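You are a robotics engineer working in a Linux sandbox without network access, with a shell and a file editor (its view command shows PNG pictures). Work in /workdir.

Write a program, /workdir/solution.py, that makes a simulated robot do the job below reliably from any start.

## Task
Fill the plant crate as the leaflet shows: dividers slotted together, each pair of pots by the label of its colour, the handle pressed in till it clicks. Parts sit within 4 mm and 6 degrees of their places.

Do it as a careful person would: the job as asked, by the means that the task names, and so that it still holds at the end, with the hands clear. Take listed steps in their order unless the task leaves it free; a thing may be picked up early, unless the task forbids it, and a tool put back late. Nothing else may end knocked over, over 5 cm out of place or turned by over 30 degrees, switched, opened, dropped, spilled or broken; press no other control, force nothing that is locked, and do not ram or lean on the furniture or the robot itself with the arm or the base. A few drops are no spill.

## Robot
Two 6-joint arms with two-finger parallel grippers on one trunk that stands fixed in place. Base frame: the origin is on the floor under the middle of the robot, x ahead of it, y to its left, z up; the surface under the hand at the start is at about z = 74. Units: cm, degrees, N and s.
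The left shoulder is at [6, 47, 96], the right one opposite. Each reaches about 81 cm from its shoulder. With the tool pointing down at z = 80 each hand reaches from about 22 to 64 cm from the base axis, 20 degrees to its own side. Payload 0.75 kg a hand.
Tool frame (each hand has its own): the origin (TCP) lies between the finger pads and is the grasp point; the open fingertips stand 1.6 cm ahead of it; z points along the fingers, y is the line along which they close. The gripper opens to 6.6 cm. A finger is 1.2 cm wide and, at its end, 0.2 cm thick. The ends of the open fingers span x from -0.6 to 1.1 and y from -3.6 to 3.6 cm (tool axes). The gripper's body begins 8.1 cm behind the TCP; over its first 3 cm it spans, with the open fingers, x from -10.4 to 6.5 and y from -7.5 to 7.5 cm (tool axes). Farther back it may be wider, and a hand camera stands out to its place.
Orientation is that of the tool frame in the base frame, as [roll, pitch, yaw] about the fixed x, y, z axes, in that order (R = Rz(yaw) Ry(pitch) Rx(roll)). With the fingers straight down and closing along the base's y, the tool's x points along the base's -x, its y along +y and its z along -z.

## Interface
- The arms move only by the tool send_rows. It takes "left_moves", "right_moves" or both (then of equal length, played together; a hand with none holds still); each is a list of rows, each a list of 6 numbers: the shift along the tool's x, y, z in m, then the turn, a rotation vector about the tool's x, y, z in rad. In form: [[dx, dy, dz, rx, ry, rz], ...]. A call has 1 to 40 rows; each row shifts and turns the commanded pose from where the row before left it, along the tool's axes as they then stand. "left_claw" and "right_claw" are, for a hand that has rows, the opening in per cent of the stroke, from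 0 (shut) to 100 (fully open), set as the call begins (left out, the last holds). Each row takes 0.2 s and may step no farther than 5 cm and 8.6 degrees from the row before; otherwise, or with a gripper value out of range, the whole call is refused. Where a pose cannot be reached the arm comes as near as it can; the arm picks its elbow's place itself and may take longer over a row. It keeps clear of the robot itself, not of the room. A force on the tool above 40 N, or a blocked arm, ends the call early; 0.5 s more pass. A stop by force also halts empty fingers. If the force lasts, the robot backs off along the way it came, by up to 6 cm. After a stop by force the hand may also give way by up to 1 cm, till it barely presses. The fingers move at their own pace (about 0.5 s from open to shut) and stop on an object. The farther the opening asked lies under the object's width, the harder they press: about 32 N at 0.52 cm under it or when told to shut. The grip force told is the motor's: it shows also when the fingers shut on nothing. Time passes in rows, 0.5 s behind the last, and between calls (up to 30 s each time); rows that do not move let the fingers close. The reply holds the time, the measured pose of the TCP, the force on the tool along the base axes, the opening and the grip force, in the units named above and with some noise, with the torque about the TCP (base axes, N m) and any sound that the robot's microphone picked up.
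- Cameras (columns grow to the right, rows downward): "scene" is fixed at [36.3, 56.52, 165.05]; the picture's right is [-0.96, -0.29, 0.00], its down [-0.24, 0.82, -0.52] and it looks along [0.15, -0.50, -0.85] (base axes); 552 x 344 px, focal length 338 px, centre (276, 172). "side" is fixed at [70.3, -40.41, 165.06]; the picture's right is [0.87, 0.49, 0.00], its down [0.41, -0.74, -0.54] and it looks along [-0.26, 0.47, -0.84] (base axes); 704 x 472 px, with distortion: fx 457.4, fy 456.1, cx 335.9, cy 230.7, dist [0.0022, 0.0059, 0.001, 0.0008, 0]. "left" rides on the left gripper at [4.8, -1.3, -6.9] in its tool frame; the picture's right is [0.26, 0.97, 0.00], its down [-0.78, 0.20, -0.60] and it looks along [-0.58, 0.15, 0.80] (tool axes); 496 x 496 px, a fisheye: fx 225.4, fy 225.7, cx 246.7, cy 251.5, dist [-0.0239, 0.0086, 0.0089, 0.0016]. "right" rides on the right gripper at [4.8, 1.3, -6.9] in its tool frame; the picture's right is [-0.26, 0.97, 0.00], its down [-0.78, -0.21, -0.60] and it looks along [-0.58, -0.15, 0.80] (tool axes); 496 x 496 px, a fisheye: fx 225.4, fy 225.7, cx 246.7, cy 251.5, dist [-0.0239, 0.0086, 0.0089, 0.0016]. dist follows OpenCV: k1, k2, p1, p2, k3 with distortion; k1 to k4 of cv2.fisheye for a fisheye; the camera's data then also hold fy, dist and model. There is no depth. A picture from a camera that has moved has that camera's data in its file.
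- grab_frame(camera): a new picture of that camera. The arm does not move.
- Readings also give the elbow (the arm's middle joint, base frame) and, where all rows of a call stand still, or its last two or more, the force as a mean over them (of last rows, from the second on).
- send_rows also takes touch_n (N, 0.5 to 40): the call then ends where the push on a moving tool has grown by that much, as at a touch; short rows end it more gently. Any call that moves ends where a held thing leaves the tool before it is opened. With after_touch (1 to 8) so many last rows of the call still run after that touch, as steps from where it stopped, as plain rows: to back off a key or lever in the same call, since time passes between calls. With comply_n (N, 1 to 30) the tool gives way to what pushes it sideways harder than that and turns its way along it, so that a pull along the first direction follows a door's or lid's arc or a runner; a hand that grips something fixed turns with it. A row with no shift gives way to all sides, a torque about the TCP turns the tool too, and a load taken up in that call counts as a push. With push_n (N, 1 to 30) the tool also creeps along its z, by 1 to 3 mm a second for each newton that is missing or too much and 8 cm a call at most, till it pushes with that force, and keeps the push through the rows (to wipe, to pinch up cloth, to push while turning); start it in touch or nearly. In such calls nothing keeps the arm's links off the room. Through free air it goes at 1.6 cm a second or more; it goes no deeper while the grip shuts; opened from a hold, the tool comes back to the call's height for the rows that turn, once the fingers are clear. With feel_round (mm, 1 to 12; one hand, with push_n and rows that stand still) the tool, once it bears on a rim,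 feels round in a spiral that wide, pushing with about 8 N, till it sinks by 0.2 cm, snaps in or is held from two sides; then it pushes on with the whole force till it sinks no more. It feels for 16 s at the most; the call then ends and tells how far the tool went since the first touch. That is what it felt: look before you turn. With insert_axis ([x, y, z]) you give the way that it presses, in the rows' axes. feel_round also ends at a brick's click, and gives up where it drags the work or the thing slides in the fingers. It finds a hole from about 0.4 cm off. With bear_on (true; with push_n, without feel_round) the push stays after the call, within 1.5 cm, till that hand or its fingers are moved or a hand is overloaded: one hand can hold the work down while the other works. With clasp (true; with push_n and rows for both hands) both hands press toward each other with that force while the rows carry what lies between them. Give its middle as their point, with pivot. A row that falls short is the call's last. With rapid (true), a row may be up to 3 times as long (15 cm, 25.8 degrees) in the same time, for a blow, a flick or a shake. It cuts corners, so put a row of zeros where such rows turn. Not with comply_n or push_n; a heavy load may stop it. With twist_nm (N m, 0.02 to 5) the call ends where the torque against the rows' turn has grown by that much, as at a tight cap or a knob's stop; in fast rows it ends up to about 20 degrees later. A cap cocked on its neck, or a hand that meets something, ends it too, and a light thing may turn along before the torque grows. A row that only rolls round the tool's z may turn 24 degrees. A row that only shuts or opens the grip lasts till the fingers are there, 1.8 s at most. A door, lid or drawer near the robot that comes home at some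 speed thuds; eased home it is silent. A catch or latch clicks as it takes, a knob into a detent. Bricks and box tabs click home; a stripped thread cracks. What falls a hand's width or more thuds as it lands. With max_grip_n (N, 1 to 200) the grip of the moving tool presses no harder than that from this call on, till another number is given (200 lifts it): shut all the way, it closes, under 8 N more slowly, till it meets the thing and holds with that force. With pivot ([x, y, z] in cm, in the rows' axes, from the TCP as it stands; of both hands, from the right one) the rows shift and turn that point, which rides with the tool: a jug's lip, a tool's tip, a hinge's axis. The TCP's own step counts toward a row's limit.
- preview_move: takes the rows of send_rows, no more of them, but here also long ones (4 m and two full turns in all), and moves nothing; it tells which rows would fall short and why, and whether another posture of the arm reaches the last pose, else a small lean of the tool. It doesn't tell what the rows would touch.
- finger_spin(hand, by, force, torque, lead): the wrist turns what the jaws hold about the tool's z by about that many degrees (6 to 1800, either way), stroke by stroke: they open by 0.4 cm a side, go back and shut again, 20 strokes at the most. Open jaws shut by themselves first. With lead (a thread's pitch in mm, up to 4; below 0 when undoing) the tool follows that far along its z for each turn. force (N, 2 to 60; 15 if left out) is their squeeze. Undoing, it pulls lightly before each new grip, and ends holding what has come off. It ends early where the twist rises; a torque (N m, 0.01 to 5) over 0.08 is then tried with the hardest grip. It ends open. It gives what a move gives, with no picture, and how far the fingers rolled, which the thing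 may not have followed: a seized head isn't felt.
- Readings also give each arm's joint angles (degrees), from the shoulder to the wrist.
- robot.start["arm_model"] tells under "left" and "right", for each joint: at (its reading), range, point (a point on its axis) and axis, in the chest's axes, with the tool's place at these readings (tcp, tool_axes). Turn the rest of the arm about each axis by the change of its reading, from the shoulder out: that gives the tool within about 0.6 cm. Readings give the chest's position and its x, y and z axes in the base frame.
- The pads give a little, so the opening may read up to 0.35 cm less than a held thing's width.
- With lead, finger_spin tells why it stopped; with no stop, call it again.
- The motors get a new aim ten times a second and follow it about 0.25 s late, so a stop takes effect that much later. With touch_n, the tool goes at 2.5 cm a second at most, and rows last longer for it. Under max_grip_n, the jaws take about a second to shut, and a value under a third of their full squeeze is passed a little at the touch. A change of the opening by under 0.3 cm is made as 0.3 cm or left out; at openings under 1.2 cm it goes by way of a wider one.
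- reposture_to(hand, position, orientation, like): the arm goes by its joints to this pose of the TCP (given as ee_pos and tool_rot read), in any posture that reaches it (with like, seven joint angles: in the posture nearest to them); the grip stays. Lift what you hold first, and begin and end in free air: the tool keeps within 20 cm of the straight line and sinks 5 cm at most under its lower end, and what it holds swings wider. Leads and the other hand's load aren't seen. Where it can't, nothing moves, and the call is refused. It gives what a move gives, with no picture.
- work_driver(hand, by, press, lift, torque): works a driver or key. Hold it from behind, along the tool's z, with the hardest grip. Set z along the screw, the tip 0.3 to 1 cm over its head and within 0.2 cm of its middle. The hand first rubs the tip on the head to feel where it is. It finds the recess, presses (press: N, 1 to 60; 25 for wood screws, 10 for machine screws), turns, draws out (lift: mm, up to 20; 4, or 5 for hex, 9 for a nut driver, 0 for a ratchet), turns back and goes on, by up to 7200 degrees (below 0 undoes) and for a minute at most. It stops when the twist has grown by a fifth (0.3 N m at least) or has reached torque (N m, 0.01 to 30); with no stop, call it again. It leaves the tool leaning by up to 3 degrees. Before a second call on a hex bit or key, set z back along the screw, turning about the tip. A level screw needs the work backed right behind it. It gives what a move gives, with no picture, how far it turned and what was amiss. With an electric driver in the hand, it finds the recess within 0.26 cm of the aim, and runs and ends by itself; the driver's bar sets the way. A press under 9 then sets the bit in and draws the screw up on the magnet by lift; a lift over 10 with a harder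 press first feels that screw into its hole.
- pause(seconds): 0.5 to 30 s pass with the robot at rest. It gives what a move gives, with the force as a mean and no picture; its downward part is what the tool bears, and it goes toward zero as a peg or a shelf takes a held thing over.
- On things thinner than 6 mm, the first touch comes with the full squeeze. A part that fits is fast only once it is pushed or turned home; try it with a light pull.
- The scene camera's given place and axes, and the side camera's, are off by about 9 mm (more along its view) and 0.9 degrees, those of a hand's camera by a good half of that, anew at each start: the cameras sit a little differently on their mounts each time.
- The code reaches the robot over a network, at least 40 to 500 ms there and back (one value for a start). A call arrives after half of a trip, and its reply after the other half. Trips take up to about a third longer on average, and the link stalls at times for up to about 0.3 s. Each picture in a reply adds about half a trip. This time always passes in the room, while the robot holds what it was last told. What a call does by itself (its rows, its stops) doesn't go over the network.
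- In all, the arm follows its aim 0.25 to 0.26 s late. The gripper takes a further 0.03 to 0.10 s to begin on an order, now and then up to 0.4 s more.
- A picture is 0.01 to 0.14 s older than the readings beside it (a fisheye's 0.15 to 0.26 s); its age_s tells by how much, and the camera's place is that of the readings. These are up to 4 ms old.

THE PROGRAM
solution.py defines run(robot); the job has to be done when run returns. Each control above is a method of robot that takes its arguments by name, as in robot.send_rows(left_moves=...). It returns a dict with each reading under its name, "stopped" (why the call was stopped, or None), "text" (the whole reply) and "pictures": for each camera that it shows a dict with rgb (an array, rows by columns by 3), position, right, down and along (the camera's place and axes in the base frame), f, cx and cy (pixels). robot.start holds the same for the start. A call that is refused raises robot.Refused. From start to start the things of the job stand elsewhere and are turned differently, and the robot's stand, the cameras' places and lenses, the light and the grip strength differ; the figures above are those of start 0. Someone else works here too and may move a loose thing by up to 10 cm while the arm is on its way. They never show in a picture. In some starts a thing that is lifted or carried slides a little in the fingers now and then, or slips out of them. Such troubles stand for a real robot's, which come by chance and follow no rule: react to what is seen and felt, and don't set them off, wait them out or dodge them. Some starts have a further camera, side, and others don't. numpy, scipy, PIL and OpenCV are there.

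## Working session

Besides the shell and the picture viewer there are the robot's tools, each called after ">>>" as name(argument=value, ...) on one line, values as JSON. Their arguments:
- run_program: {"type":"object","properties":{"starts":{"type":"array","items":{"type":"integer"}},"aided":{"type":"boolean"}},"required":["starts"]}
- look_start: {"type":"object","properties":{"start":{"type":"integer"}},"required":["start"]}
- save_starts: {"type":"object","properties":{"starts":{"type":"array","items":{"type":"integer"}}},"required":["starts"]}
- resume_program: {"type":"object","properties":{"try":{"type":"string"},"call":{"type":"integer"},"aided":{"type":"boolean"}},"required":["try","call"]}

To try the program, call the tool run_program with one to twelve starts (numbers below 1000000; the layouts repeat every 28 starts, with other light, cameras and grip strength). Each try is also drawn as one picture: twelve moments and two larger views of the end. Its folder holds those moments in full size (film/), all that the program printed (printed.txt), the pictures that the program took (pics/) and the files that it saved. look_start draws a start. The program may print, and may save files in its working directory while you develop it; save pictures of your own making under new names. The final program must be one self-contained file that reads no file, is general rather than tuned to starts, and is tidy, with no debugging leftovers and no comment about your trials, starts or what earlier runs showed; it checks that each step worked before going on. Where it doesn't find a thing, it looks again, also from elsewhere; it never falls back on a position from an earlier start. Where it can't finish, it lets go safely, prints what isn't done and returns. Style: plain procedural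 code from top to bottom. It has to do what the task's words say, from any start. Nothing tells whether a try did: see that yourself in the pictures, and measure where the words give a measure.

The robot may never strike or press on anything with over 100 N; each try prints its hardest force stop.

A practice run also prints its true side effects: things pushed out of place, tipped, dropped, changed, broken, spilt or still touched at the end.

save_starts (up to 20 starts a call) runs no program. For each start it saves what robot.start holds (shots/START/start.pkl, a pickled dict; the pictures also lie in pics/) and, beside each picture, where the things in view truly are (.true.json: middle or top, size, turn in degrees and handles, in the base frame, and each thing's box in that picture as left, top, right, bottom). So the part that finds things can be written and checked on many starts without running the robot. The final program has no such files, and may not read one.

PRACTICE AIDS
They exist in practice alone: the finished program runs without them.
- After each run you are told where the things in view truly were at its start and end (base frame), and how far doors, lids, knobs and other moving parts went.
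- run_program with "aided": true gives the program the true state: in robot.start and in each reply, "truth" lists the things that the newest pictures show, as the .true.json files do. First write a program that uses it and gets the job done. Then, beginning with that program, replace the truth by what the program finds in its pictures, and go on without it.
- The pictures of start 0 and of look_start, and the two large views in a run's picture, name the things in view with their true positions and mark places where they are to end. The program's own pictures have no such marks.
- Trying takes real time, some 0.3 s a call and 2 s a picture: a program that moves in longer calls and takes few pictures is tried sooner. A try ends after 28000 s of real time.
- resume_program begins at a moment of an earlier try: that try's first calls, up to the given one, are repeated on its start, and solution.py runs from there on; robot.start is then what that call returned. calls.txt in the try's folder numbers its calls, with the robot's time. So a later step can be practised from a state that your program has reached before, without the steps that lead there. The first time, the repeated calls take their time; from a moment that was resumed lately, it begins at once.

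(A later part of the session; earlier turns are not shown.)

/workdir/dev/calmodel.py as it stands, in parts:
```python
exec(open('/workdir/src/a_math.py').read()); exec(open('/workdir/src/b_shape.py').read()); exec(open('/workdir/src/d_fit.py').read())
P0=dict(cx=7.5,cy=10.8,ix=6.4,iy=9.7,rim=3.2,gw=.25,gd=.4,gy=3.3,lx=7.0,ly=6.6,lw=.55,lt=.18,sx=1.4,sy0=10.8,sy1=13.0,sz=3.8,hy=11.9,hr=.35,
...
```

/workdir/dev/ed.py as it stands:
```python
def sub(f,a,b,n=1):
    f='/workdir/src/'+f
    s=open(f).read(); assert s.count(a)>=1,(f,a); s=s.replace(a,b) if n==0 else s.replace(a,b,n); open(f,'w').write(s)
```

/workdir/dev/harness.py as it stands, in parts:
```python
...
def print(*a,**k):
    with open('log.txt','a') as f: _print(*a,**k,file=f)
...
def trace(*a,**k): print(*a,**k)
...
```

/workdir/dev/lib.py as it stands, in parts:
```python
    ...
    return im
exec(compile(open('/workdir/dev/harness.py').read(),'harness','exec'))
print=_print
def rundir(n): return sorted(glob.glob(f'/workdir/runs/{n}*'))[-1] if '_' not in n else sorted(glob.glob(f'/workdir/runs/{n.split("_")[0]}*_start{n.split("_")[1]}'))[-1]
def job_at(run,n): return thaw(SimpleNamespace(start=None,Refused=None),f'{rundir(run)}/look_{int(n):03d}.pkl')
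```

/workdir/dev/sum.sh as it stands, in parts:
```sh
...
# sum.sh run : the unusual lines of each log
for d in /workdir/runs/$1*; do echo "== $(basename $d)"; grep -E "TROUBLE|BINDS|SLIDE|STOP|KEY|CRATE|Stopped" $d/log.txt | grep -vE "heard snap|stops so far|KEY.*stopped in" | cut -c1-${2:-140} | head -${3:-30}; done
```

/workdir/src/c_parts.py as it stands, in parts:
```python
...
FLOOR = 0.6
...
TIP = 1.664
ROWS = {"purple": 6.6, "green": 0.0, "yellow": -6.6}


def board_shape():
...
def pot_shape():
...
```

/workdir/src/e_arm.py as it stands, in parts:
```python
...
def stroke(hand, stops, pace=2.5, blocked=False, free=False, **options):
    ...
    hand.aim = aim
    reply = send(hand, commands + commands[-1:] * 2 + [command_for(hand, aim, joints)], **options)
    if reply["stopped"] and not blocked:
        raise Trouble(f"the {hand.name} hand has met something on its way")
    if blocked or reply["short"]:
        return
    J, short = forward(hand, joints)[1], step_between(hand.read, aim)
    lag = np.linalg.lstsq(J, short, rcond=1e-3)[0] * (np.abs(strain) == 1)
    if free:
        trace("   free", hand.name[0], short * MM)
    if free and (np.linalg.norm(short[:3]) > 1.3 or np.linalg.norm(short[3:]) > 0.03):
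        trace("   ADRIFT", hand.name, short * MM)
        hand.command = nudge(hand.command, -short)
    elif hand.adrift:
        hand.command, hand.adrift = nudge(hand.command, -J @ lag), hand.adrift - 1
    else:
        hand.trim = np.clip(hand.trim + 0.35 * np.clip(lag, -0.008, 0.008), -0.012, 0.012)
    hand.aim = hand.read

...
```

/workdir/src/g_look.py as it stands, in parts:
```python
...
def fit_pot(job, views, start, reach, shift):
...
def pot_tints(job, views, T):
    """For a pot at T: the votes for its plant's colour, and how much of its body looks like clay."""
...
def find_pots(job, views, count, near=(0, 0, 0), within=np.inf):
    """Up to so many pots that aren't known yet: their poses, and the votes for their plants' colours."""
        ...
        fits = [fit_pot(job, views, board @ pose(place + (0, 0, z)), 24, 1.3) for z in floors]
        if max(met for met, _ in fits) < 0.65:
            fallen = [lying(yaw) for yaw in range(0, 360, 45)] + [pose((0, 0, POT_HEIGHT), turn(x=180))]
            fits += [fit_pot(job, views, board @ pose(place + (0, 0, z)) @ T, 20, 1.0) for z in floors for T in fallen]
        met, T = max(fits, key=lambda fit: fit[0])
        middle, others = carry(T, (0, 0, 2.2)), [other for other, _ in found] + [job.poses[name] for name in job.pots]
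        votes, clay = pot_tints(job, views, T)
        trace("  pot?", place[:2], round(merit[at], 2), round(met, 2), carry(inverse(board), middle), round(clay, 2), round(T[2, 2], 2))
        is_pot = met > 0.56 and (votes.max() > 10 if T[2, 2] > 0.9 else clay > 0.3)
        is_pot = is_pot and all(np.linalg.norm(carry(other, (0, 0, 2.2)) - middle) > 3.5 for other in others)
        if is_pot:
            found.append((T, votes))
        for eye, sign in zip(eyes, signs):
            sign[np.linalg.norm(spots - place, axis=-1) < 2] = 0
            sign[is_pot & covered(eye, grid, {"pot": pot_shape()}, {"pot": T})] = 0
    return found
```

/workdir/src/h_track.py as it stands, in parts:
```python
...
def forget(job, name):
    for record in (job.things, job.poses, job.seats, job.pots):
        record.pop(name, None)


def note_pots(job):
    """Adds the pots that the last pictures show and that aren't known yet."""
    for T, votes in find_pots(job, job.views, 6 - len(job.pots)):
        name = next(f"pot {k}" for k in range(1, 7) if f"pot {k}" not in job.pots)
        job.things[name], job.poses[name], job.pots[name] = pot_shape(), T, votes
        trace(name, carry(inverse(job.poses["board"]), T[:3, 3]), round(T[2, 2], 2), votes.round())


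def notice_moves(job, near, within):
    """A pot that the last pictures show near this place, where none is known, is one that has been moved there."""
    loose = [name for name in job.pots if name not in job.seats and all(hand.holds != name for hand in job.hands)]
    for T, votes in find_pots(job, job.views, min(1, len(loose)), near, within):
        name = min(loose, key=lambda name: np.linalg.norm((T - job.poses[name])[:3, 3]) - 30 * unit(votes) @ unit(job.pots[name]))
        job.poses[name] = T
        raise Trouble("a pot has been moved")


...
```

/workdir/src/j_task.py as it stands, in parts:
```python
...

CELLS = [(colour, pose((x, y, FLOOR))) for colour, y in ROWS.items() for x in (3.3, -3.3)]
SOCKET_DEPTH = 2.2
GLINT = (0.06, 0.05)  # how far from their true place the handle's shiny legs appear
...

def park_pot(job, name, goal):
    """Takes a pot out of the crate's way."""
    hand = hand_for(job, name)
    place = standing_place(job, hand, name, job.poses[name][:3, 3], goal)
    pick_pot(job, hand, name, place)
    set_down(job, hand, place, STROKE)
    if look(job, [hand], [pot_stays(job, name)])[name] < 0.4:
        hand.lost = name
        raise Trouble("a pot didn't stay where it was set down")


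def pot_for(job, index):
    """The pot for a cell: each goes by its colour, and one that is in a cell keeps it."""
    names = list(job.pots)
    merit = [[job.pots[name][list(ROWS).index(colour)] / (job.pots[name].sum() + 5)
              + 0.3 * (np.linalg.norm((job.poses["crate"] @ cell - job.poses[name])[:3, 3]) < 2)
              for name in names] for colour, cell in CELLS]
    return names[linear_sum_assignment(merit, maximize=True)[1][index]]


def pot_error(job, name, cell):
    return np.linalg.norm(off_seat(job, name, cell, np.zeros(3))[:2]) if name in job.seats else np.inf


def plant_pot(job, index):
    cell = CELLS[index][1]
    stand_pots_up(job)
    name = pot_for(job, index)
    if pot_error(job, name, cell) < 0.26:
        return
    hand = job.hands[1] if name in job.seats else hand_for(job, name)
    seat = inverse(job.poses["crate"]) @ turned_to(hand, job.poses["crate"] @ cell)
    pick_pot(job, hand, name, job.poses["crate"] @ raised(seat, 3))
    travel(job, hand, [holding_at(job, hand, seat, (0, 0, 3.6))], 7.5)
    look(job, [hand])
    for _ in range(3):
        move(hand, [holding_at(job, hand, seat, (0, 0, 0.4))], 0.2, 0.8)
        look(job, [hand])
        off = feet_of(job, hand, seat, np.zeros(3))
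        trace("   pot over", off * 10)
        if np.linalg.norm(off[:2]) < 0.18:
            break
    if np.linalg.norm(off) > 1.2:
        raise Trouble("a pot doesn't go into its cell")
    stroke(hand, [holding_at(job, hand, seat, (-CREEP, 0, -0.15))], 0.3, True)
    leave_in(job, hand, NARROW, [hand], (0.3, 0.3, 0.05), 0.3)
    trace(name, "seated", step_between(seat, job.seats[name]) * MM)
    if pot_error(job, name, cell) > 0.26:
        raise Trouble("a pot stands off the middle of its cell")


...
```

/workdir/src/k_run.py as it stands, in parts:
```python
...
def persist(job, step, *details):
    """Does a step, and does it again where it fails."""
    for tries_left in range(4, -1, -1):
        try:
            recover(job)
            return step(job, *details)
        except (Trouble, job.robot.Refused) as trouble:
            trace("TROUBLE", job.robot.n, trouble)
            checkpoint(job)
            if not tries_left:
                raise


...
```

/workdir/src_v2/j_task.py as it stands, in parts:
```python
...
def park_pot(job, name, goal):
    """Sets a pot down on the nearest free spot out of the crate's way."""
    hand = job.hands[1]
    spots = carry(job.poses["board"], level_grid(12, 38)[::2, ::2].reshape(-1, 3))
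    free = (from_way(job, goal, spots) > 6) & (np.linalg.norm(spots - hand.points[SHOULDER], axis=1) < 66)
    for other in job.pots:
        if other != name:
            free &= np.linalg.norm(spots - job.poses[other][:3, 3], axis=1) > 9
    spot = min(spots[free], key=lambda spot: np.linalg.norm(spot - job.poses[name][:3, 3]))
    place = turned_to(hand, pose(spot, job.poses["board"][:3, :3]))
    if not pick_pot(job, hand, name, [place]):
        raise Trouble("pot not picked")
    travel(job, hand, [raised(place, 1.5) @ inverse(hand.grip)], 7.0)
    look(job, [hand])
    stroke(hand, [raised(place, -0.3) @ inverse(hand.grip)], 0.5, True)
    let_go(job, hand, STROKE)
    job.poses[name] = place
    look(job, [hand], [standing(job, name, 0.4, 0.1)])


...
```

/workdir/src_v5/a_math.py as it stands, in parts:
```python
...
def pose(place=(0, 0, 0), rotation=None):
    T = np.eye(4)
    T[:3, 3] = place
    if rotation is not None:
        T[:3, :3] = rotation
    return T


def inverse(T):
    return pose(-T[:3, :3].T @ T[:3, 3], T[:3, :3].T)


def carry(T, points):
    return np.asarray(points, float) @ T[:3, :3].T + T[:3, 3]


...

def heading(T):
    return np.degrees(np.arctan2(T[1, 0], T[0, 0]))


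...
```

```bash
cd /workdir/dev; python3 - <<'E'
from ed import sub
sub('g_look.py',"else clay > 0.3)","else clay > max(0.05, 0.85 - met))")
sub('e_arm.py',"np.linalg.norm(short[:3]) > 1.3 or np.linalg.norm(short[3:]) > 0.03","np.linalg.norm(short[:3]) > 1.1 or np.linalg.norm(short[3:]) > 0.025")
sub('e_arm.py','''    if free:
        trace("   free", hand.name[0], short * MM)
''','''    trace_free(free, hand.name[0], short * MM)
''')
sub('h_track.py','''def note_pots(job):
    """Adds the pots that the last pictures show and that aren't known yet."""
    for T, votes in find_pots(job, job.views, 6 - len(job.pots)):
        name = next(f"pot {k}" for k in range(1, 7) if f"pot {k}" not in job.pots)
        job.things[name], job.poses[name], job.pots[name] = pot_shape(), T, votes
        trace(name, carry(inverse(job.poses["board"]), T[:3, 3]), round(T[2, 2], 2), votes.round())
''','''def add_pot(job, T, votes):
    name = next(f"pot {k}" for k in range(1, 7) if f"pot {k}" not in job.pots)
    job.things[name], job.poses[name], job.pots[name] = pot_shape(), T, votes
    trace(name, carry(inverse(job.poses["board"]), T[:3, 3]), round(T[2, 2], 2), votes.round())
    return name


def note_pots(job):
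    """Adds the pots that the last pictures show and that aren't known yet, beside the crate or in its cells."""
    for T, votes in find_pots(job, job.views, 6 - len(job.pots)):
        add_pot(job, T, votes)
    for place in [job.poses["crate"] @ cell for _, cell in CELLS if "long divider" in job.seats]:
        if len(job.pots) < 6 and all(apart(place, job.poses[name]) > 3.5 for name in job.pots):
            met, T = fit_pot(job, job.views, place, 20, 0.7)
            votes = pot_tints(job, job.views, T)[0]
            trace("  in cell?", round(met, 2), votes.round())
            if met > 0.6 and votes.max() > 20:
                job.seats[add_pot(job, T, votes)] = inverse(job.poses["crate"]) @ T
''')
sub('h_track.py',"np.linalg.norm((T - job.poses[name])[:3, 3]) - 30","apart(T, job.poses[name]) - 30")
sub('a_math.py','''def heading(T):''','''def apart(A, B):
    return np.linalg.norm(A[:3, 3] - B[:3, 3])


def heading(T):''')
sub('j_task.py',"0.3 * (np.linalg.norm((job.poses[\"crate\"] @ cell - job.poses[name])[:3, 3]) < 2)","0.3 * (apart(job.poses[\"crate\"] @ cell, job.poses[name]) < 2)")
sub('j_task.py','''        return
    hand = job.hands[1] if name in job.seats''','''        return
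    for other in job.pots:
        if other != name and pot_error(job, other, cell) < 3:
            park_pot(job, other)
    hand = job.hands[1] if name in job.seats''')
sub('j_task.py','''def park_pot(job, name, goal):
    """Takes a pot out of the crate's way."""''','''def park_pot(job, name, goal=None):
    """Takes a pot out of a wrong cell, or out of the crate's way to its goal."""''')
sub('j_task.py','''CELLS = [(colour, pose((x, y, FLOOR))) for colour, y in ROWS.items() for x in (3.3, -3.3)]
''','')
sub('c_parts.py','''"yellow": -6.6}
''','''"yellow": -6.6}
CELLS = [(colour, pose((x, y, FLOOR))) for colour, y in ROWS.items() for x in (3.3, -3.3)]
''')
sub('k_run.py',"range(4, -1, -1)","range(6, -1, -1)")
h=open('harness.py').read()
h+='''def trace_free(free,n,s):
    if free and (np.linalg.norm(s[:3])>6 or np.linalg.norm(s[3:])>.8): print('   FREE',n,s)
'''
open('harness.py','w').write(h)
E
sed -i 's/TROUBLE|BINDS/TROUBLE|ADRIFT|FREE|BINDS/' sum.sh
cat > t_cell.py <<'E'
from lib import *
import sys,re
for run in sys.argv[1:]:
    L=open(rundir(run)+'/log.txt').read().split('\n')
    ns=[int(re.match(r'  look (\d+)',L[i-1]).group(1)) for i,l in enumerate(L) if l.startswith('pots [')]
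    ns+=[int(re.match(r'  look (\d+)',L[i-1]).group(1)) for i,l in enumerate(L) if re.match(r'pot . seated',l)][2:3]
    for n in ns:
        job=job_at(run,n); names=[k for k in job.pots if k in job.seats]; old={k:job.seats[k] for k in names}
        for k in names[-2:]: forget(job,k)
        print(run,n); note_pots(job)
E
python3 t_cell.py 042_1 042_3 042_7 2>&1 | grep -v 'pot?'
python3 - <<'E'
from lib import *
import glob
ims=[]
for d in sorted(glob.glob('/workdir/runs/035_*')+glob.glob('/workdir/runs/042_*')):
    job=job_at(os.path.basename(d).replace('start',''),10)
    p=job.views[1][0]['rgb'][::-1,::-1,::-1]
    im=cv2.resize(p[60:330,60:400],None,fx=1,fy=1); im=im.copy(); cv2.putText(im,d[-7:],(3,14),0,0.5,(0,255,255),1); ims.append(im)
cv2.imwrite('m1.png',np.vstack([np.hstack(ims[i:i+5]) for i in range(0,20,5)]))
E
```

```text
042_1 177
  in cell? 0.75 [70.  0.  0.]
pot 5 [-3.35 13.86  0.64] 1.0 [70.  0.  0.]
  in cell? 0.92 [ 0.  0. 83.]
pot 6 [-9.91  0.68  0.65] 1.0 [ 0.  0. 83.]
042_1 135
  in cell? 0.79 [50.  0.  0.]
pot 3 [-3.15 13.98  0.61] 1.0 [50.  0.  0.]
  in cell? 0.61 [36.  0.  0.]
pot 6 [-10.11  13.88   0.6 ] 1.0 [36.  0.  0.]
042_3 243
  in cell? 0.79 [ 0. 93.  0.]
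pot 3 [-12.79   2.67   0.61] 1.0 [ 0. 93.  0.]
  in cell? 0.84 [ 0.  0. 83.]
pot 5 [-11.51  -3.76   0.64] 1.0 [ 0.  0. 83.]
042_3 143
  in cell? 0.58 [3. 0. 0.]
  in cell? 0.85 [ 0. 91.  0.]
pot 2 [-6.17  3.87  0.62] 1.0 [ 0. 91.  0.]
  in cell? 0.06 [0. 0. 0.]
  in cell? 0.11 [ 0.  0. 10.]
  in cell? 0.09 [0. 0. 1.]
042_7 236
  in cell? 0.81 [22.  0.  0.]
pot 5 [-8.24  4.01  0.62] 1.0 [22.  0.  0.]
  in cell? 0.74 [ 0.  8. 53.]
pot 6 [-1.49 -9.08  0.63] 1.0 [ 0.  8. 53.]
042_7 150
  in cell? 0.66 [1. 0. 0.]
  in cell? 0.64 [64.  0.  0.]
pot 3 [-8.36  4.6   0.6 ] 1.0 [64.  0.  0.]
  in cell? 0.21 [0. 0. 1.]
  in cell? 0.14 [0. 3. 1.]
  in cell? 0.08 [0. 0. 3.]
  in cell? 0.22 [0. 0. 0.]
```

View /workdir/dev/m1.png

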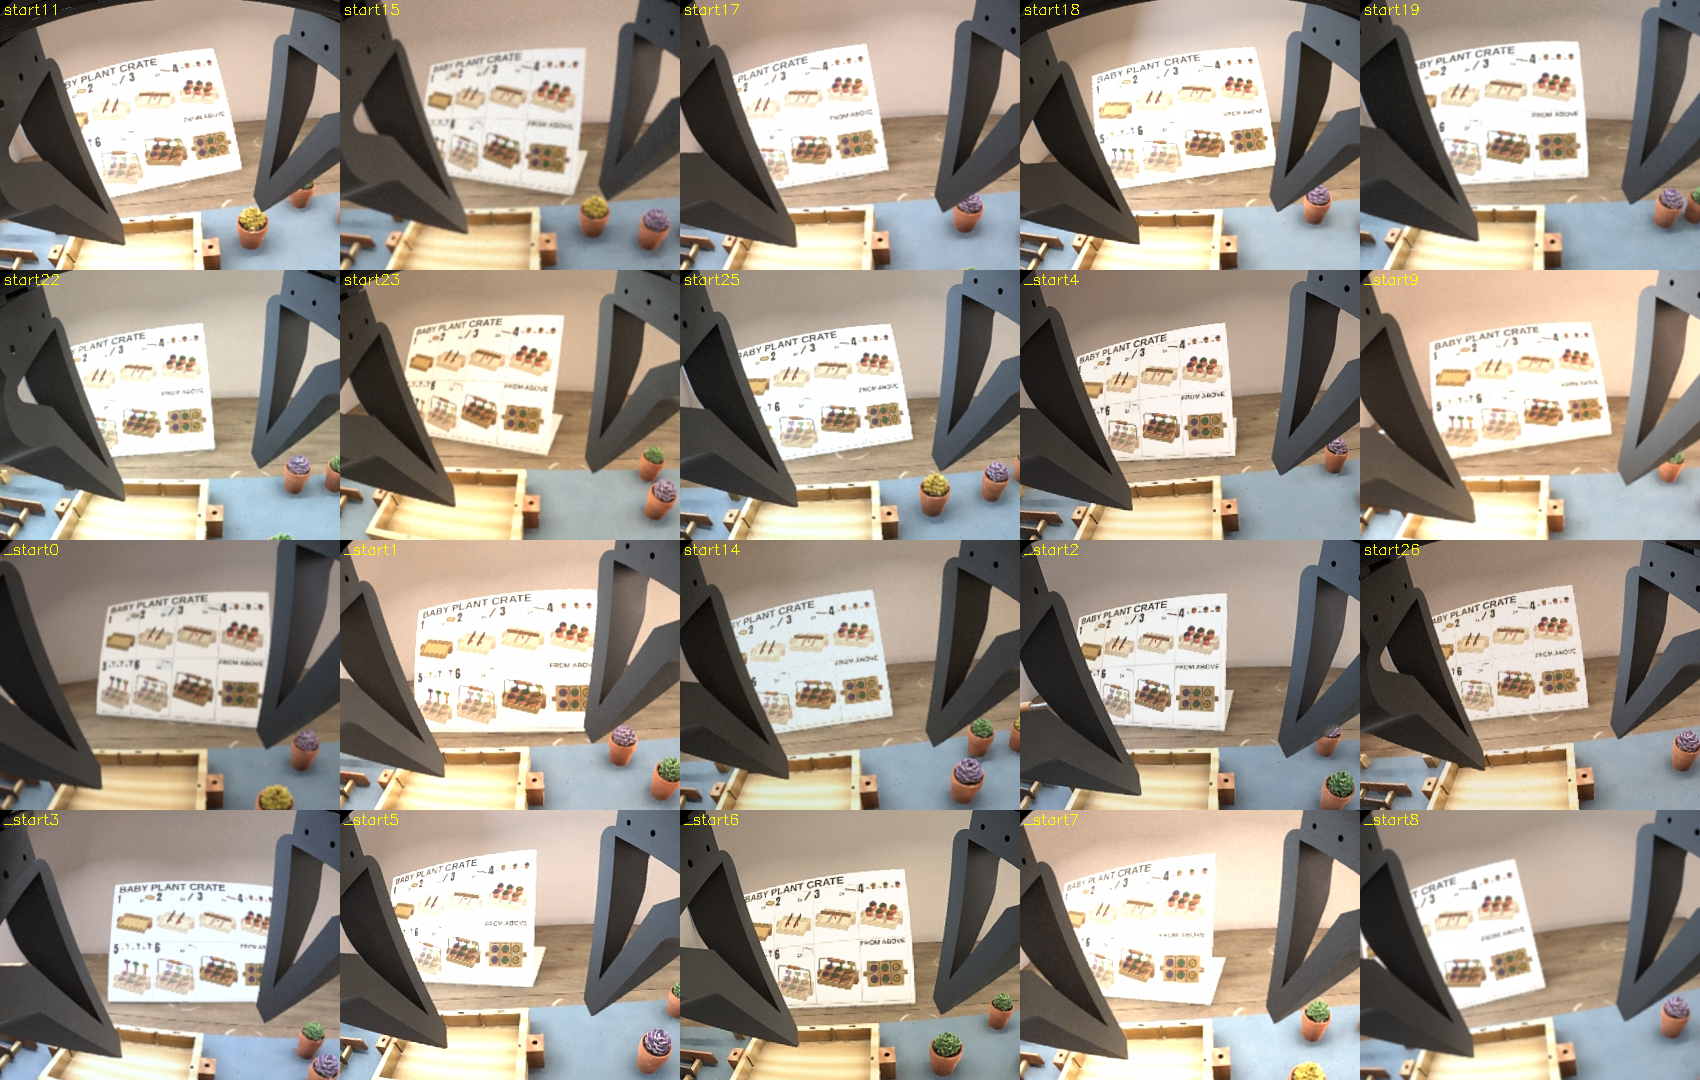

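```bash
cd /workdir; ls; ls src; wc -l src/*; cat mk.sh; cat dev/harness.py
```

```text
__pycache__
dev
mk.sh
pics
runs
shots
solution.py
src
src_v1
src_v2
src_v3
src_v4
src_v5
start0
a_math.py
b_shape.py
c_parts.py
d_fit.py
e_arm.py
f_find.py
g_look.py
h_track.py
i_handle.py
j_task.py
k_run.py
   73 src/a_math.py
   77 src/b_shape.py
  123 src/c_parts.py
  197 src/d_fit.py
  231 src/e_arm.py
   50 src/f_find.py
  217 src/g_look.py
  197 src/h_track.py
  176 src/i_handle.py
  465 src/j_task.py
   88 src/k_run.py
 1894 total
#!/bin/sh
# mk.sh experiment.py
cd /workdir; cat src/[a-y]_*.py dev/harness.py "$@" > solution.py; python3 -m py_compile solution.py

# ---- development harness
import pickle,time,os
np.set_printoptions(suppress=True,linewidth=220,precision=2)
DEG=np.array([1,1,1,57.3,57.3,57.3]); MM=np.array([10,10,10,57.3,57.3,57.3])
_print=print
def print(*a,**k):
    with open('log.txt','a') as f: _print(*a,**k,file=f)
class Counted:
    def __init__(s,robot,n=0): s.robot,s.n,s.start,s.Refused,s.last=robot,n,robot.start,robot.Refused,robot.start
    def __getattr__(s,k):
        f=getattr(s.robot,k)
        def g(**a):
            r=f(**a); s.n+=1; s.last=r if 'time' in r else s.last
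            if r.get('truth'): s.truth=r['truth']
            if r.get('stopped'): print('  STOP',s.n,r['stopped'])
            for key in r:
                if not key.startswith(('left_','right_','chest')) and 'allow a turn' not in key and key not in ('time','text','stopped','pictures','truth','taken'): print('  KEY',s.n,key,str(r[key])[:150])
            return r
        return g
def draw(pic,cam,things,poses,names=None,s=2):
    im=cv2.resize(pic['rgb'][:,:,::-1],None,fx=s,fy=s,interpolation=cv2.INTER_CUBIC)
    for n in names or things:
        if not len(things[n]['edges']): continue
        l=scan(pic,cam,n,things,poses,2)
        if l is None: continue
        o,t=nearest_edges(l['strength'])
        for (u,v),oo,tt in zip(l['uv'],o,t):
            cv2.circle(im,(int((u+.5)*s*16-8),int((v+.5)*s*16-8)),int(7*s),(0,255,0) if abs(oo)<.9 and tt>.3 else (0,0,255),-1,cv2.LINE_AA,4)
    return im
def frozen(job):
    hands=[SimpleNamespace(**{k:v for k,v in vars(h).items() if k!='robot'}) for h in job.hands]
    d={k:v for k,v in vars(job).items() if k not in('robot','hands','views')}
    d['views']=[({k:v for k,v in p.items() if k!='smooth'},c,n) for p,c,n in job.views]
    return dict(d,hands=hands,n=job.robot.n)
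VERB=1
def trace_look(job,tally):
    if VERB: print(f'  look {job.robot.n}',' '.join(f'{c[0]}:{n.split()[0][:5]} {a}/{b}' for (c,n),(a,b) in tally.items()))
    pickle.dump(frozen(job),open(f'look_{job.robot.n:03d}.pkl','wb'))
def checkpoint(job):
    pickle.dump(frozen(job),open(f'look_{job.robot.n:03d}.pkl','wb')); print('checkpoint',job.robot.n); pot_truth(job)
def thaw(robot,path):
    d=pickle.load(open(path,'rb')); robot=Counted(robot,d.pop('n')); job=SimpleNamespace(**d,robot=robot)
    for h in job.hands: h.robot=robot; vars(h).setdefault('heard',''); vars(h).setdefault('lost',None); vars(h).setdefault('adrift',0)
    job.things.update({n:f for n,(f,_) in rack_parts().items()}); job.things.update(board=board_shape(),crate=crate_shape()); job.things.update({n:pot_shape() for n in job.pots if n in job.things})
    return job
def true_of(job,word): return [(t['centre'],t['yaw'],t['tilt']) for t in getattr(job.robot,'truth',[]) if word in t['name']]
def new_job(robot):
    robot=Counted(robot)
    return SimpleNamespace(robot=robot,hands=[make_hand(robot,n) for n in('left','right')],things={},poses={},seats={},pots={},views=[])
def report(t): _print(t); print(t)
def trace(*a,**k): print(*a,**k)
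def trace_slide(hand,grip):
    d=step_between(hand.grip,grip)*MM; tcp=(inverse(grip)[:3,3]-inverse(hand.grip)[:3,3])*10
    if np.abs(tcp).max()>2.5 or np.abs(d[3:]).max()>2.5: print('   SLIDE',hand.holds,tcp,d[3:])

def pot_truth(job):
    tr=vars(job.robot).get('truth'); cr=[t for t in tr or [] if t['name']=='plant crate']
    if not cr: return
    yaw=heading(job.poses['crate']); ty=(cr[0]['yaw']+90+90)%180-90; yaw=np.clip(yaw,ty-.5,ty+.5)
    C=inverse(pose(cr[0]['centre'],turn(z=yaw))); out=[]
    P=np.array([carry(C,t['centre'])[:2] for t in tr if 'potted' in t['name']]).reshape(-1,2)
    for n in job.pots:
        if n in job.seats and len(P):
            e=job.seats[n][:2,3]; p=P[np.argmin(np.linalg.norm(P-e,axis=1))]; c=min((c[:2,3] for _,c in CELLS),key=lambda c:np.linalg.norm(c-e))
            if np.linalg.norm(p-e)<1: out.append(f'{c} est {(e-c)*10} true {(p-c)*10}')
    if out: print('   TRUTH',' | '.join(out))
def trace_free(free,n,s):
    if free and (np.linalg.norm(s[:3])>6 or np.linalg.norm(s[3:])>.8): print('   FREE',n,s)
```

```bash
cd /workdir; cat src/a_math.py src/b_shape.py src/c_parts.py src/d_fit.py
```

```text
from functools import lru_cache
from itertools import product
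from types import SimpleNamespace

import numpy as np
import cv2
from scipy.optimize import linear_sum_assignment
from scipy.spatial import ConvexHull
from scipy.spatial.transform import Rotation
from scipy.ndimage import gaussian_filter1d

# ---------------------------------------------------------------- poses (4 x 4, cm)


def turn(x=0.0, y=0.0, z=0.0):
    """Rotation by degrees about the fixed x, y and z axes."""
    return Rotation.from_euler("xyz", [x, y, z], degrees=True).as_matrix()


def pose(place=(0, 0, 0), rotation=None):
    T = np.eye(4)
    T[:3, 3] = place
    if rotation is not None:
        T[:3, :3] = rotation
    return T


def inverse(T):
    return pose(-T[:3, :3].T @ T[:3, 3], T[:3, :3].T)


def carry(T, points):
    return np.asarray(points, float) @ T[:3, :3].T + T[:3, 3]


def rotvec(R):
    return Rotation.from_matrix(R).as_rotvec()


def nudge(T, step):
    """T shifted by step[:3] and turned about its own origin by step[3:], in the outer axes."""
    return pose(T[:3, 3] + step[:3], Rotation.from_rotvec(step[3:]).as_matrix() @ T[:3, :3])


def raised(T, height):
    return pose(T[:3, 3] + (0, 0, height), T[:3, :3])


def backed(T, distance):
    """A tool pose drawn back along its fingers."""
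    return T @ pose((0, 0, -distance))


def step_between(A, B):
    return np.r_[B[:3, 3] - A[:3, 3], rotvec(B[:3, :3] @ A[:3, :3].T)]


def apart(A, B):
    return np.linalg.norm(A[:3, 3] - B[:3, 3])


def heading(T):
    return np.degrees(np.arctan2(T[1, 0], T[0, 0]))


def unit(v):
    v = np.asarray(v, float)
    return v / (np.linalg.norm(v, axis=-1, keepdims=True) + 1e-12)


def skew(v):
    return np.array([[0, -v[2], v[1]], [v[2], 0, -v[0]], [-v[1], v[0], 0]])


# ---------------------------------------------------------------- shapes
# A shape has edges, which are looked for in pictures, and convex solids, which hide edges.
# An edge sample is a row: point, tangent, way into the face, kind of colour change on that way, radius, flare.
# With a radius the sample is the outline of a round bar or cone about that point; its sign tells the side.

ANY, BRIGHT, DARK, WARM, BLUE, RED, STEEL = range(7)


def edge_strength(kind, change):
    """How strongly these changes of colour are of their kinds."""
    red, green, blue = np.moveaxis(change, -1, 0)
    light = 0.6 * red + 0.4 * green
    return np.choose(kind, [0.6 * np.linalg.norm(change, axis=-1), light, -light, 0.9 * (red - blue) + 0.2 * green,
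                            1.2 * (blue - red), 1.2 * (red - green), np.hypot(1.2 * (blue - red), 0.1 * light)])


def line(a, b, inward=(0, 0, 0), colour=ANY, radius=0.0, spacing=0.4, margin=0.1):
    a, b = np.array(a, float), np.array(b, float)
    length = np.linalg.norm(b - a)
    count = max(1, int(round(length / spacing)))
    free = max(0.0, 1 - 2 * margin / length)
    share = 0.5 + free * ((np.arange(count) + 0.5) / count - 0.5)
    radius = np.broadcast_to(radius, 2)
    rows = np.tile(np.r_[a, unit(b - a), inward, colour, 0.0, np.diff(np.abs(radius)) / length], (count, 1))
    rows[:, :3] += share[:, None] * (b - a)
    rows[:, 10] = np.interp(share, [0, 1], radius)
    return rows


def outline(corners, normal, colour, closed=True, **options):
    """Border of a flat face whose corners run anticlockwise about its normal."""
    corners = np.array(corners, float)
    pairs = list(zip(corners, np.roll(corners, -1, axis=0)))
    return np.vstack([line(a, b, np.cross(normal, b - a), colour, **options)
                      for a, b in pairs[:None if closed else -1]])


def rectangle(x0, x1, y0, y1, z, colour, **options):
    return outline([(x0, y0, z), (x1, y0, z), (x1, y1, z), (x0, y1, z)], (0, 0, 1), colour, **options)


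def circle(x, y, z, radius, colour, count=16):
    angle = np.arange(count) * 2 * np.pi / count
    out = np.c_[np.cos(angle), np.sin(angle), 0 * angle]
    return np.c_[out * radius + (x, y, z), np.cross((0, 0, 1), out), -out, np.tile((colour, 0, 0), (count, 1))]


def placed(T, edges):
    return np.c_[carry(T, edges[:, :3]), edges[:, 3:6] @ T[:3, :3].T, edges[:, 6:9] @ T[:3, :3].T, edges[:, 9:]]


def bar(a, b, radius, colour, **options):
    radius = np.array(radius, float)
    return np.vstack([line(a, b, colour=colour, radius=side * radius, **options) for side in (1, -1)])


def uprights(x0, x1, y0, y1, z0, z1, **options):
    return np.vstack([line((x, y, z0), (x, y, z1), **options) for x in (x0, x1) for y in (y0, y1)])


def hull(points):
    """A convex solid: its planes and its corners."""
    points = np.array(points, float)
    return np.unique(ConvexHull(points).equations.round(6), axis=0), points


def box(x0, x1, y0, y1, z0, z1):
    return hull([(x, y, z) for x in (x0, x1) for y in (y0, y1) for z in (z0, z1)])


def shape(edges, solids):
    corners = np.vstack([points for _, points in solids] or [np.zeros(3)])
    middle = (corners.min(0) + corners.max(0)) / 2
    return {"edges": np.vstack(edges or [np.zeros((0, 12))]), "solids": solids, "corners": corners,
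            "middle": middle, "size": np.linalg.norm(corners - middle, axis=1).max()}

# ---------------------------------------------------------------- the kit, each part in its own axes
# Board: origin in the middle of its top. Other parts: origin in the middle of their foot.
# x runs across a part, y along it, z up.

BOARD_TOP = 75.2
BOARD_THICKNESS = 1.2
BOARD_BLUE = (120, 145, 175)
RACK_Y = 28.5
RIM = 3.25
FLOOR = 0.6
POT_RIM = 4.43
POT_HEIGHT = 6.1
POT_RADIUS = 2.25
HANDLE_BAR = 12.6
HANDLE_LEG = 11.92
SOCKET_TOP = 3.85
TIP = 1.664
ROWS = {"purple": 6.6, "green": 0.0, "yellow": -6.6}
CELLS = [(colour, pose((x, y, FLOOR))) for colour, y in ROWS.items() for x in (3.3, -3.3)]


def board_shape():
    edges, solids = [rectangle(-16, 16, -43, 43, 0, BLUE, spacing=1.5)], []
    blocks = [(-12, -10, 0, 10.5, 2.2)]
    blocks += [(-4.5, 6.5, y, 0.5, 1.3) for y in (-5, 5)] + [(11.8, 14.2, y, 1.2, 3.05) for y in (-11.9, 11.9)]
    for x0, x1, y, half, top in blocks:
        span = (x0, x1, RACK_Y + y - half, RACK_Y + y + half)
        edges += [rectangle(*span, top, BRIGHT), uprights(*span, 0.3, top)]
        solids.append(box(*span, 0, top))
    return shape(edges, solids)


def crate_shape():
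    x, y, groove, deep = 6.41, 9.72, 0.26, 0.4
    half = [(-x, -y)]
    for at in (-3.3, 3.3):
        half += [(-x, at - groove), (-x - deep, at - groove), (-x - deep, at + groove), (-x, at + groove)]
    half += [(-x, y), (-groove, y), (-groove, y + deep), (groove, y + deep), (groove, y)]
    edges = [rectangle(-7.52, 7.52, -10.83, 10.83, RIM, BRIGHT, spacing=0.5),
             outline([(s * a, s * b, RIM) for s in (1, -1) for a, b in half], (0, 0, 1), BRIGHT, spacing=0.5)]
    edges += [rectangle(6.78, 7.16, at - 0.54, at + 0.54, RIM, DARK) for at in ROWS.values()]
    solids = []
    for s in (1, -1):
        socket = (-1.4, 1.4, *sorted((s * 10.84, s * 13.03)))
        edges += [rectangle(*socket, SOCKET_TOP, BRIGHT), circle(0, s * HANDLE_LEG, SOCKET_TOP, 0.36, DARK, 10)]
        solids += [box(*socket, 0, SOCKET_TOP), box(s * x, s * 7.52, -10.83, 10.83, 0, RIM),
                   box(-7.52, 7.52, s * y, s * 10.83, 0, RIM)]
    return shape(edges, solids)


def plate(corners, thickness, pieces, colour):
    """A flat part from its outline in y and z; pieces are the boxes (y0, y1, z0, z1) that fill it."""
    edges = [outline([(x, y, z) for y, z in corners], (1, 0, 0), colour, spacing=0.25)
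             for x in (-thickness / 2, thickness / 2)]
    edges += [line((-thickness / 2, y, z), (thickness / 2, y, z), spacing=0.1, margin=0.05) for y, z in corners]
    return shape(edges, [box(-thickness / 2, thickness / 2, *piece) for piece in pieces])


def divider_shape(half, notches, upward):
    root, mouth = 1.3, 2.6 * upward
    comb = [(at + side * 0.25, z) for at in notches for side, z in ((-1, mouth), (-1, root), (1, root), (1, mouth))]
    corners = [(-half, mouth)] + comb + [(half, mouth), (half, 2.6 - mouth), (-half, 2.6 - mouth)]
    teeth = np.reshape([-half] + [at + side * 0.25 for at in notches for side in (-1, 1)] + [half], (-1, 2))
    return plate(corners, 0.4, [(-half, half, root, 2.6 - mouth)] + [(*tooth, 0, 2.6) for tooth in teeth], ANY)


def label_shape():
    half = [(0.23, 0), (0.5, 0.55), (0.5, 6.22), (2.1, 6.22), (2.1, 8.6)]
    return plate(half + [(-y, z) for y, z in half[::-1]], 0.29, [(-0.5, 0.5, 0.55, 6.3), (-2.1, 2.1, 6.22, 8.6)], ANY)


def handle_shape():
    edges, ends, solids = [bar((0, -4.3, HANDLE_BAR), (0, 4.3, HANDLE_BAR), 0.99, RED)], [], []
    for s in (1, -1):
        bend = [(0, s * (HANDLE_LEG - 2 + 2 * np.cos(angle)), HANDLE_BAR - 2 + 2 * np.sin(angle))
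                for angle in np.linspace(0, np.pi / 2, 5)]
        wire = [(0, s * HANDLE_LEG, 0.2)] + bend + [(0, s * 4.6, HANDLE_BAR)]
        ends.append(placed(pose((0, s * 4.5, HANDLE_BAR), turn(x=90)), circle(0, 0, 0, 0.82, ANY, 12)))
        edges += [bar(a, b, 0.3, STEEL) for a, b in zip(wire, wire[1:])] + [circle(*wire[0][:2], 0.1, 0.25, STEEL, 12)]
        solids.append(hull(np.vstack([circle(*point, 0.29, ANY, 6)[:, :3] for point in wire[:2]])))
    return shape(edges + ends, solids + [hull(np.vstack(ends)[:, :3])])


@lru_cache
def pot_shape():
    ends = np.vstack([circle(0, 0, 0, 1.63, WARM, 24), circle(0, 0, POT_RIM, POT_RADIUS, WARM, 32)])
    sides = ends.copy()
    sides[:, 6:9] = np.outer(np.sign(1 - ends[:, 2]), (0, 0, 1))
    edges = [ends, sides, circle(0, 0, POT_RIM, 1.98, DARK, 32),
             bar((0, 0, 0.2), (0, 0, 3.38), (1.67, POT_RADIUS), WARM, spacing=0.3),
             bar((0, 0, 3.38), (0, 0, POT_RIM), POT_RADIUS, WARM, spacing=0.25)]
    clay, plant = ((0, 1.58), (3.4, 2.15), (POT_RIM - 0.05, 2.15)), ((POT_RIM, 1.8), (5.3, 1.9), (POT_HEIGHT, 1.0))
    return shape(edges, [hull([point for z, radius in rings for point in circle(0, 0, z, radius, ANY, 10)[:, :3]])
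                         for rings in (clay, plant)])


def finger_edges(gap):
    """The edges of the fingers that their camera sees, in the tool's axes."""
    edges = []
    for s in (1, -1):
        y = s * gap / 2
        edges += [line((0.775, y, TIP), (-0.207, y, TIP), (0, 0, -1), DARK, spacing=0.15, margin=0.15),
                  line((-0.207, y, TIP), (-2.23, y + s * 0.557, -4), (1, 0, 0), DARK, spacing=0.3, margin=0.2),
                  line((0.775, y + s * 0.2, TIP), (1.523, y + s * 1.756, -2), (0, -s, 0), DARK,
                       spacing=0.25, margin=0.2)]
    return shape(edges, [])


def gripper_shape(gap, tool):
    """Solids a little larger than the gripper, whose tool frame is at this pose."""
    slices = ((-0.35, 0.9, 0.35, 1.8), (-1.6, 1.7, 1.9, -2), (-2.4, 2.6, 4.2, -4), (-2.4, 2.6, 4.2, -8.1))
    pieces = [[(x, s * (gap / 2 + out), z) for x0, x1, thick, z in pair for x in (x0, x1) for out in (-0.05, thick)]
              for s in (1, -1) for pair in (slices[:2], slices[1:])]
    return shape([], [hull(carry(tool, points)) for points in pieces + [box(-10.4, 3, -7.5, 7.5, -14, -7.6)[1]]])



def gripper_points(gap):
    """Points all over the outside of the fingers, the camera and the front of the gripper's body."""
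    slices = ((-0.2, 0.8, 0.2, TIP), (-0.8, 1.1, 0.9, 0), (-1.5, 1.5, 1.8, -2), (-2.2, 2.4, 4, -4))
    return np.array([(x, s * (gap / 2 + thick), z) for s in (1, -1) for x0, x1, thick, z in slices for x in (x0, x1)]
                    + [(x, y, -5.5) for x in (3.5, 6.5) for y in (-3, 0, 3)]
                    + [(x, y, -8.1) for x in np.linspace(-10.4, 6.5, 7) for y in np.linspace(-7.5, 7.5, 7)])

# ---------------------------------------------------------------- fitting shapes to pictures


def camera_pose(picture):
    axes = np.transpose([picture["right"], picture["down"], picture["along"]])
    return pose(picture["position"], Rotation.from_matrix(axes).as_matrix())


def project(picture, points):
    """Pixels of points given in the camera's axes."""
    x, y, z = np.moveaxis(points, -1, 0)
    if picture.get("model") == "fisheye":
        radius = np.hypot(x, y) + 1e-9
        angle = np.arctan2(radius, z)
        scale = angle * np.polyval(list(picture["dist"][::-1]) + [1], angle ** 2) / radius
    else:
        scale = 1 / np.maximum(z, 1e-3)
    return np.stack([picture["f"] * x * scale + picture["cx"],
                     picture.get("fy", picture["f"]) * y * scale + picture["cy"]], -1)


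def in_view(picture, points):
    uv = project(picture, points)
    height, width = picture["rgb"].shape[:2]
    inside = (uv > 4).all(-1) & (uv[..., 0] < width - 5) & (uv[..., 1] < height - 5) & (points[..., 2] > 0)
    if picture.get("model") == "fisheye":
        inside &= np.hypot(uv[..., 0] - width / 2, uv[..., 1] - height / 2) < width / 2 - 8
    return inside


def colours_at(picture, uv):
    if "smooth" not in picture:
        picture["smooth"] = cv2.GaussianBlur(picture["rgb"].astype(np.float32), (0, 0), 0.7)
    grid = uv.astype(np.float32).reshape(len(uv), -1, 2)
    colour = cv2.remap(picture["smooth"], grid, None, cv2.INTER_CUBIC, borderMode=cv2.BORDER_REPLICATE)
    return colour.reshape(*uv.shape[:-1], 3)


def hidden(eye, points, things, poses, skin=0.04):
    """Which points lie behind a solid, shrunk by the skin, as seen from the eye."""
    behind = np.zeros(len(points), bool)
    ways = unit(points - eye)
    for name, thing in things.items():
        to_middle = carry(poses[name], thing["middle"]) - eye
        near = np.flatnonzero(to_middle @ to_middle - (ways @ to_middle) ** 2 < (thing["size"] + 1) ** 2)
        if not len(near):
            continue
        back = inverse(poses[name])
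        start = carry(back, eye)
        rays = carry(back, points[near]) - start
        for planes, _ in thing["solids"]:
            gap = -(planes[:, :3] @ start + planes[:, 3] + skin)
            if (gap > 0).all():
                continue
            slope = rays @ planes[:, :3].T
            at = gap / np.where(np.abs(slope) < 1e-9, 1e-9, slope)
            enter = np.where(slope < 0, at, 0).max(1)
            leave = np.where(slope >= 0, at, 1).min(1)
            behind[near] |= enter < np.minimum(leave, 1)
    return behind


def scan(picture, camera, name, things, poses, reach):
    """Edge strength across each visible edge sample of a thing, up to reach pixels to both sides."""
    points, tangent, inward, kind, radius, flare = np.hsplit(placed(poses[name], things[name]["edges"]), (3, 6, 9, 10, 11))
    eye, back = poses[camera][:3, 3], inverse(poses[camera])
    ray = points - eye
    aside = np.cross(tangent, ray)
    away = (flare * (tangent * ray).sum(1)[:, None] - np.abs(radius)) / np.linalg.norm(aside, axis=1)[:, None]
    out = away * np.cross(unit(aside), tangent) + np.sign(radius) * np.sqrt(np.maximum(1 - away ** 2, 0)) * unit(aside)
    points, inward, tangent = points + np.abs(radius) * out, inward - np.abs(radius) * out, tangent + flare * out
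    keep = in_view(picture, carry(back, points)) & (np.abs(away[:, 0]) < 0.9)
    keep &= (kind[:, 0] != WARM) | (radius[:, 0] != 0) | ((unit(inward) * unit(ray)).sum(1) < 0.15)
    keep &= np.linalg.norm(np.cross(tangent, unit(points - eye)), axis=1) > 0.2
    keep[keep] = ~hidden(eye, points[keep], things, poses)
    if not keep.any():
        return None
    points, tangent, inward, kind = points[keep], tangent[keep], inward[keep], kind[keep].astype(int)
    uv = project(picture, carry(back, points))
    rate = np.stack([project(picture, carry(back, points + d)) - uv for d in np.eye(3) * 1e-3], -1) * 1e3
    along = unit(np.einsum("nij,nj->ni", rate, tangent))
    across = np.c_[-along[:, 1], along[:, 0]]
    rate = np.einsum("ni,nij->nj", across, rate)
    side = np.where((rate * inward).sum(1) < 0, -1, 1)[:, None]
    across, rate = across * side, rate * side
    offsets = np.arange(-2 * reach - 2, 2 * reach + 3) / 2
    lanes = uv[:, None] + offsets[:, None] * across[:, None]
    colour = sum(colours_at(picture, lanes + k * along[:, None]) for k in (-0.8, 0, 0.8)) / 3
    strength = edge_strength(kind, colour[:, 2:] - colour[:, :-2])
    level = (colour.mean((1, 2))[:, None] + 40) / 170
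    return {"camera": camera, "name": name, "points": points, "rate": rate, "uv": uv, "across": across,
            "index": np.flatnonzero(keep), "strength": np.maximum(strength, 0) / level}


def nearest_edges(strength):
    """Offset in pixels and trust of the likeliest edge on each scan line."""
    middle = strength.shape[1] // 2
    inner = strength[:, 1:-1]
    peak = (inner >= strength[:, :-2]) & (inner > strength[:, 2:]) & (inner > 3)
    far = (np.arange(1, strength.shape[1] - 1) - middle) / middle
    merit = peak * inner / (inner + 15) * np.exp(-1.5 * far ** 2)
    best = merit.argmax(1) + 1
    before, top, after = (strength[np.arange(len(best)), best + k] for k in (-1, 0, 1))
    shift = 0.5 * (before - after) / np.minimum(before - 2 * top + after, -1e-6)
    return (best + np.clip(shift, -1, 1) - middle) / 2, (merit.max(1) > 0) * top / (top + 10)


def edge_jacobian(lines, poses, free):
    J = np.zeros((len(lines["points"]), 6 * len(free)))
    for name, sign in ((lines["name"], 1), (lines["camera"], -1)):
        if name in free:
            k = 6 * free.index(name)
            J[:, k:k + 6] += sign * np.c_[lines["rate"], np.cross(lines["points"] - poses[name][:3, 3], lines["rate"])]
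    return J


def tie(a, b, expected, shift, angle, at=(0, 0, 0)):
    """Belief that b stands at the expected pose in a: spreads in cm and degrees, about a point or axes fixed in b."""
    spread = np.r_[np.broadcast_to(shift, 3), np.radians(np.broadcast_to(angle, 3))]
    at = pose(at) if np.ndim(at) == 1 else at
    return a, b, expected @ at, spread, at


def tie_equations(ties, poses, free):
    H, g = np.eye(6 * len(free)) * 1e-6, np.zeros(6 * len(free))
    for a, b, expected, spread, at in ties:
        A, B = poses[a] @ expected, poses[b] @ at
        to_own = np.kron(np.eye(2), A[:3, :3].T) / spread[:, None]
        J = np.zeros((6, 6 * len(free)))
        for name, sign in ((b, 1), (a, -1)):
            if name in free:
                k = 6 * free.index(name)
                lever = np.eye(6)
                lever[:3, 3:] = -skew(B[:3, 3] - poses[name][:3, 3])
                J[:, k:k + 6] += sign * to_own @ lever
        H += J.T @ J
        g -= J.T @ (to_own @ step_between(A, B))
    return H, g


def scan_all(views, things, poses, reach):
    found = [scan(picture, camera, name, things, poses, reach) for picture, camera, names in views for name in names]
    return [lines for lines in found if lines is not None]


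def apply_step(poses, free, step):
    for k, name in enumerate(free):
        poses[name] = nudge(poses[name], step[6 * k:6 * k + 6])


def search(views, things, poses, free, ties, reach):
    """Coarse fit: draws poses from what the ties allow and narrows down on those that meet most edges."""
    found = scan_all(views, things, poses, reach)
    if not found:
        return
    J = np.vstack([edge_jacobian(lines, poses, free) for lines in found])
    strength = np.vstack([lines["strength"] for lines in found])
    random = np.random.default_rng(0)
    pick = random.permutation(len(J))[:400]
    J, strength = J[pick], strength[pick] / (strength[pick] + 12)
    H, g = tie_equations(ties, poses, free)
    expected = np.linalg.solve(H, g)
    mean, cov = expected, np.linalg.inv(H)
    rows, last = np.arange(len(J)), strength.shape[1] - 1
    for blur in np.geomspace(max(1.0, reach / 6), 0.7, 7):
        merit = gaussian_filter1d(strength, 2 * blur, axis=1, mode="constant")
        merit[:, [0, -1]] = 0
        steps = random.multivariate_normal(mean, cov, 1500, check_valid="ignore")
        column = np.clip(np.rint(2 * steps @ J.T).astype(int) + last // 2, 0, last)
        score = merit[rows, column].mean(1)
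        doubt = np.einsum("ni,ij,nj->n", steps - expected, H, steps - expected)
        best = steps[np.argsort(0.002 * doubt * score.max() - score)[:40]]
        mean, cov = best.mean(0), 1.5 * np.cov(best.T) + 0.02 * cov
    apply_step(poses, free, best[:10].mean(0))


def refine(views, things, poses, free, ties, reaches=(4, 3, 2, 2)):
    """Fine fit of the free poses. Returns for each camera and thing: edges met, and edges in view."""
    tally = {}
    for reach in reaches:
        found = scan_all(views, things, poses, reach)
        if not found:
            break
        J = np.vstack([edge_jacobian(lines, poses, free) for lines in found])
        offset, trust = np.hstack([nearest_edges(lines["strength"]) for lines in found])
        H, g = tie_equations(ties, poses, free)
        step = np.zeros(len(g))
        for width in np.geomspace(reach / 2, 0.2 * reach + 0.1, 5):
            weight = trust / (1 + ((offset - J @ step) / width) ** 2) ** 2
            step = np.linalg.solve(H + J.T @ (weight[:, None] * J), g + J.T @ (weight * offset))
        apply_step(poses, free, step)
        met = (np.abs(offset - J @ step) < 0.9) & (trust > 0.3)
        for lines, part in zip(found, np.split(met, np.cumsum([len(lines["uv"]) for lines in found]))):
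            tally[lines["camera"], lines["name"]] = (int(part.sum()), len(part))
    return tally
```

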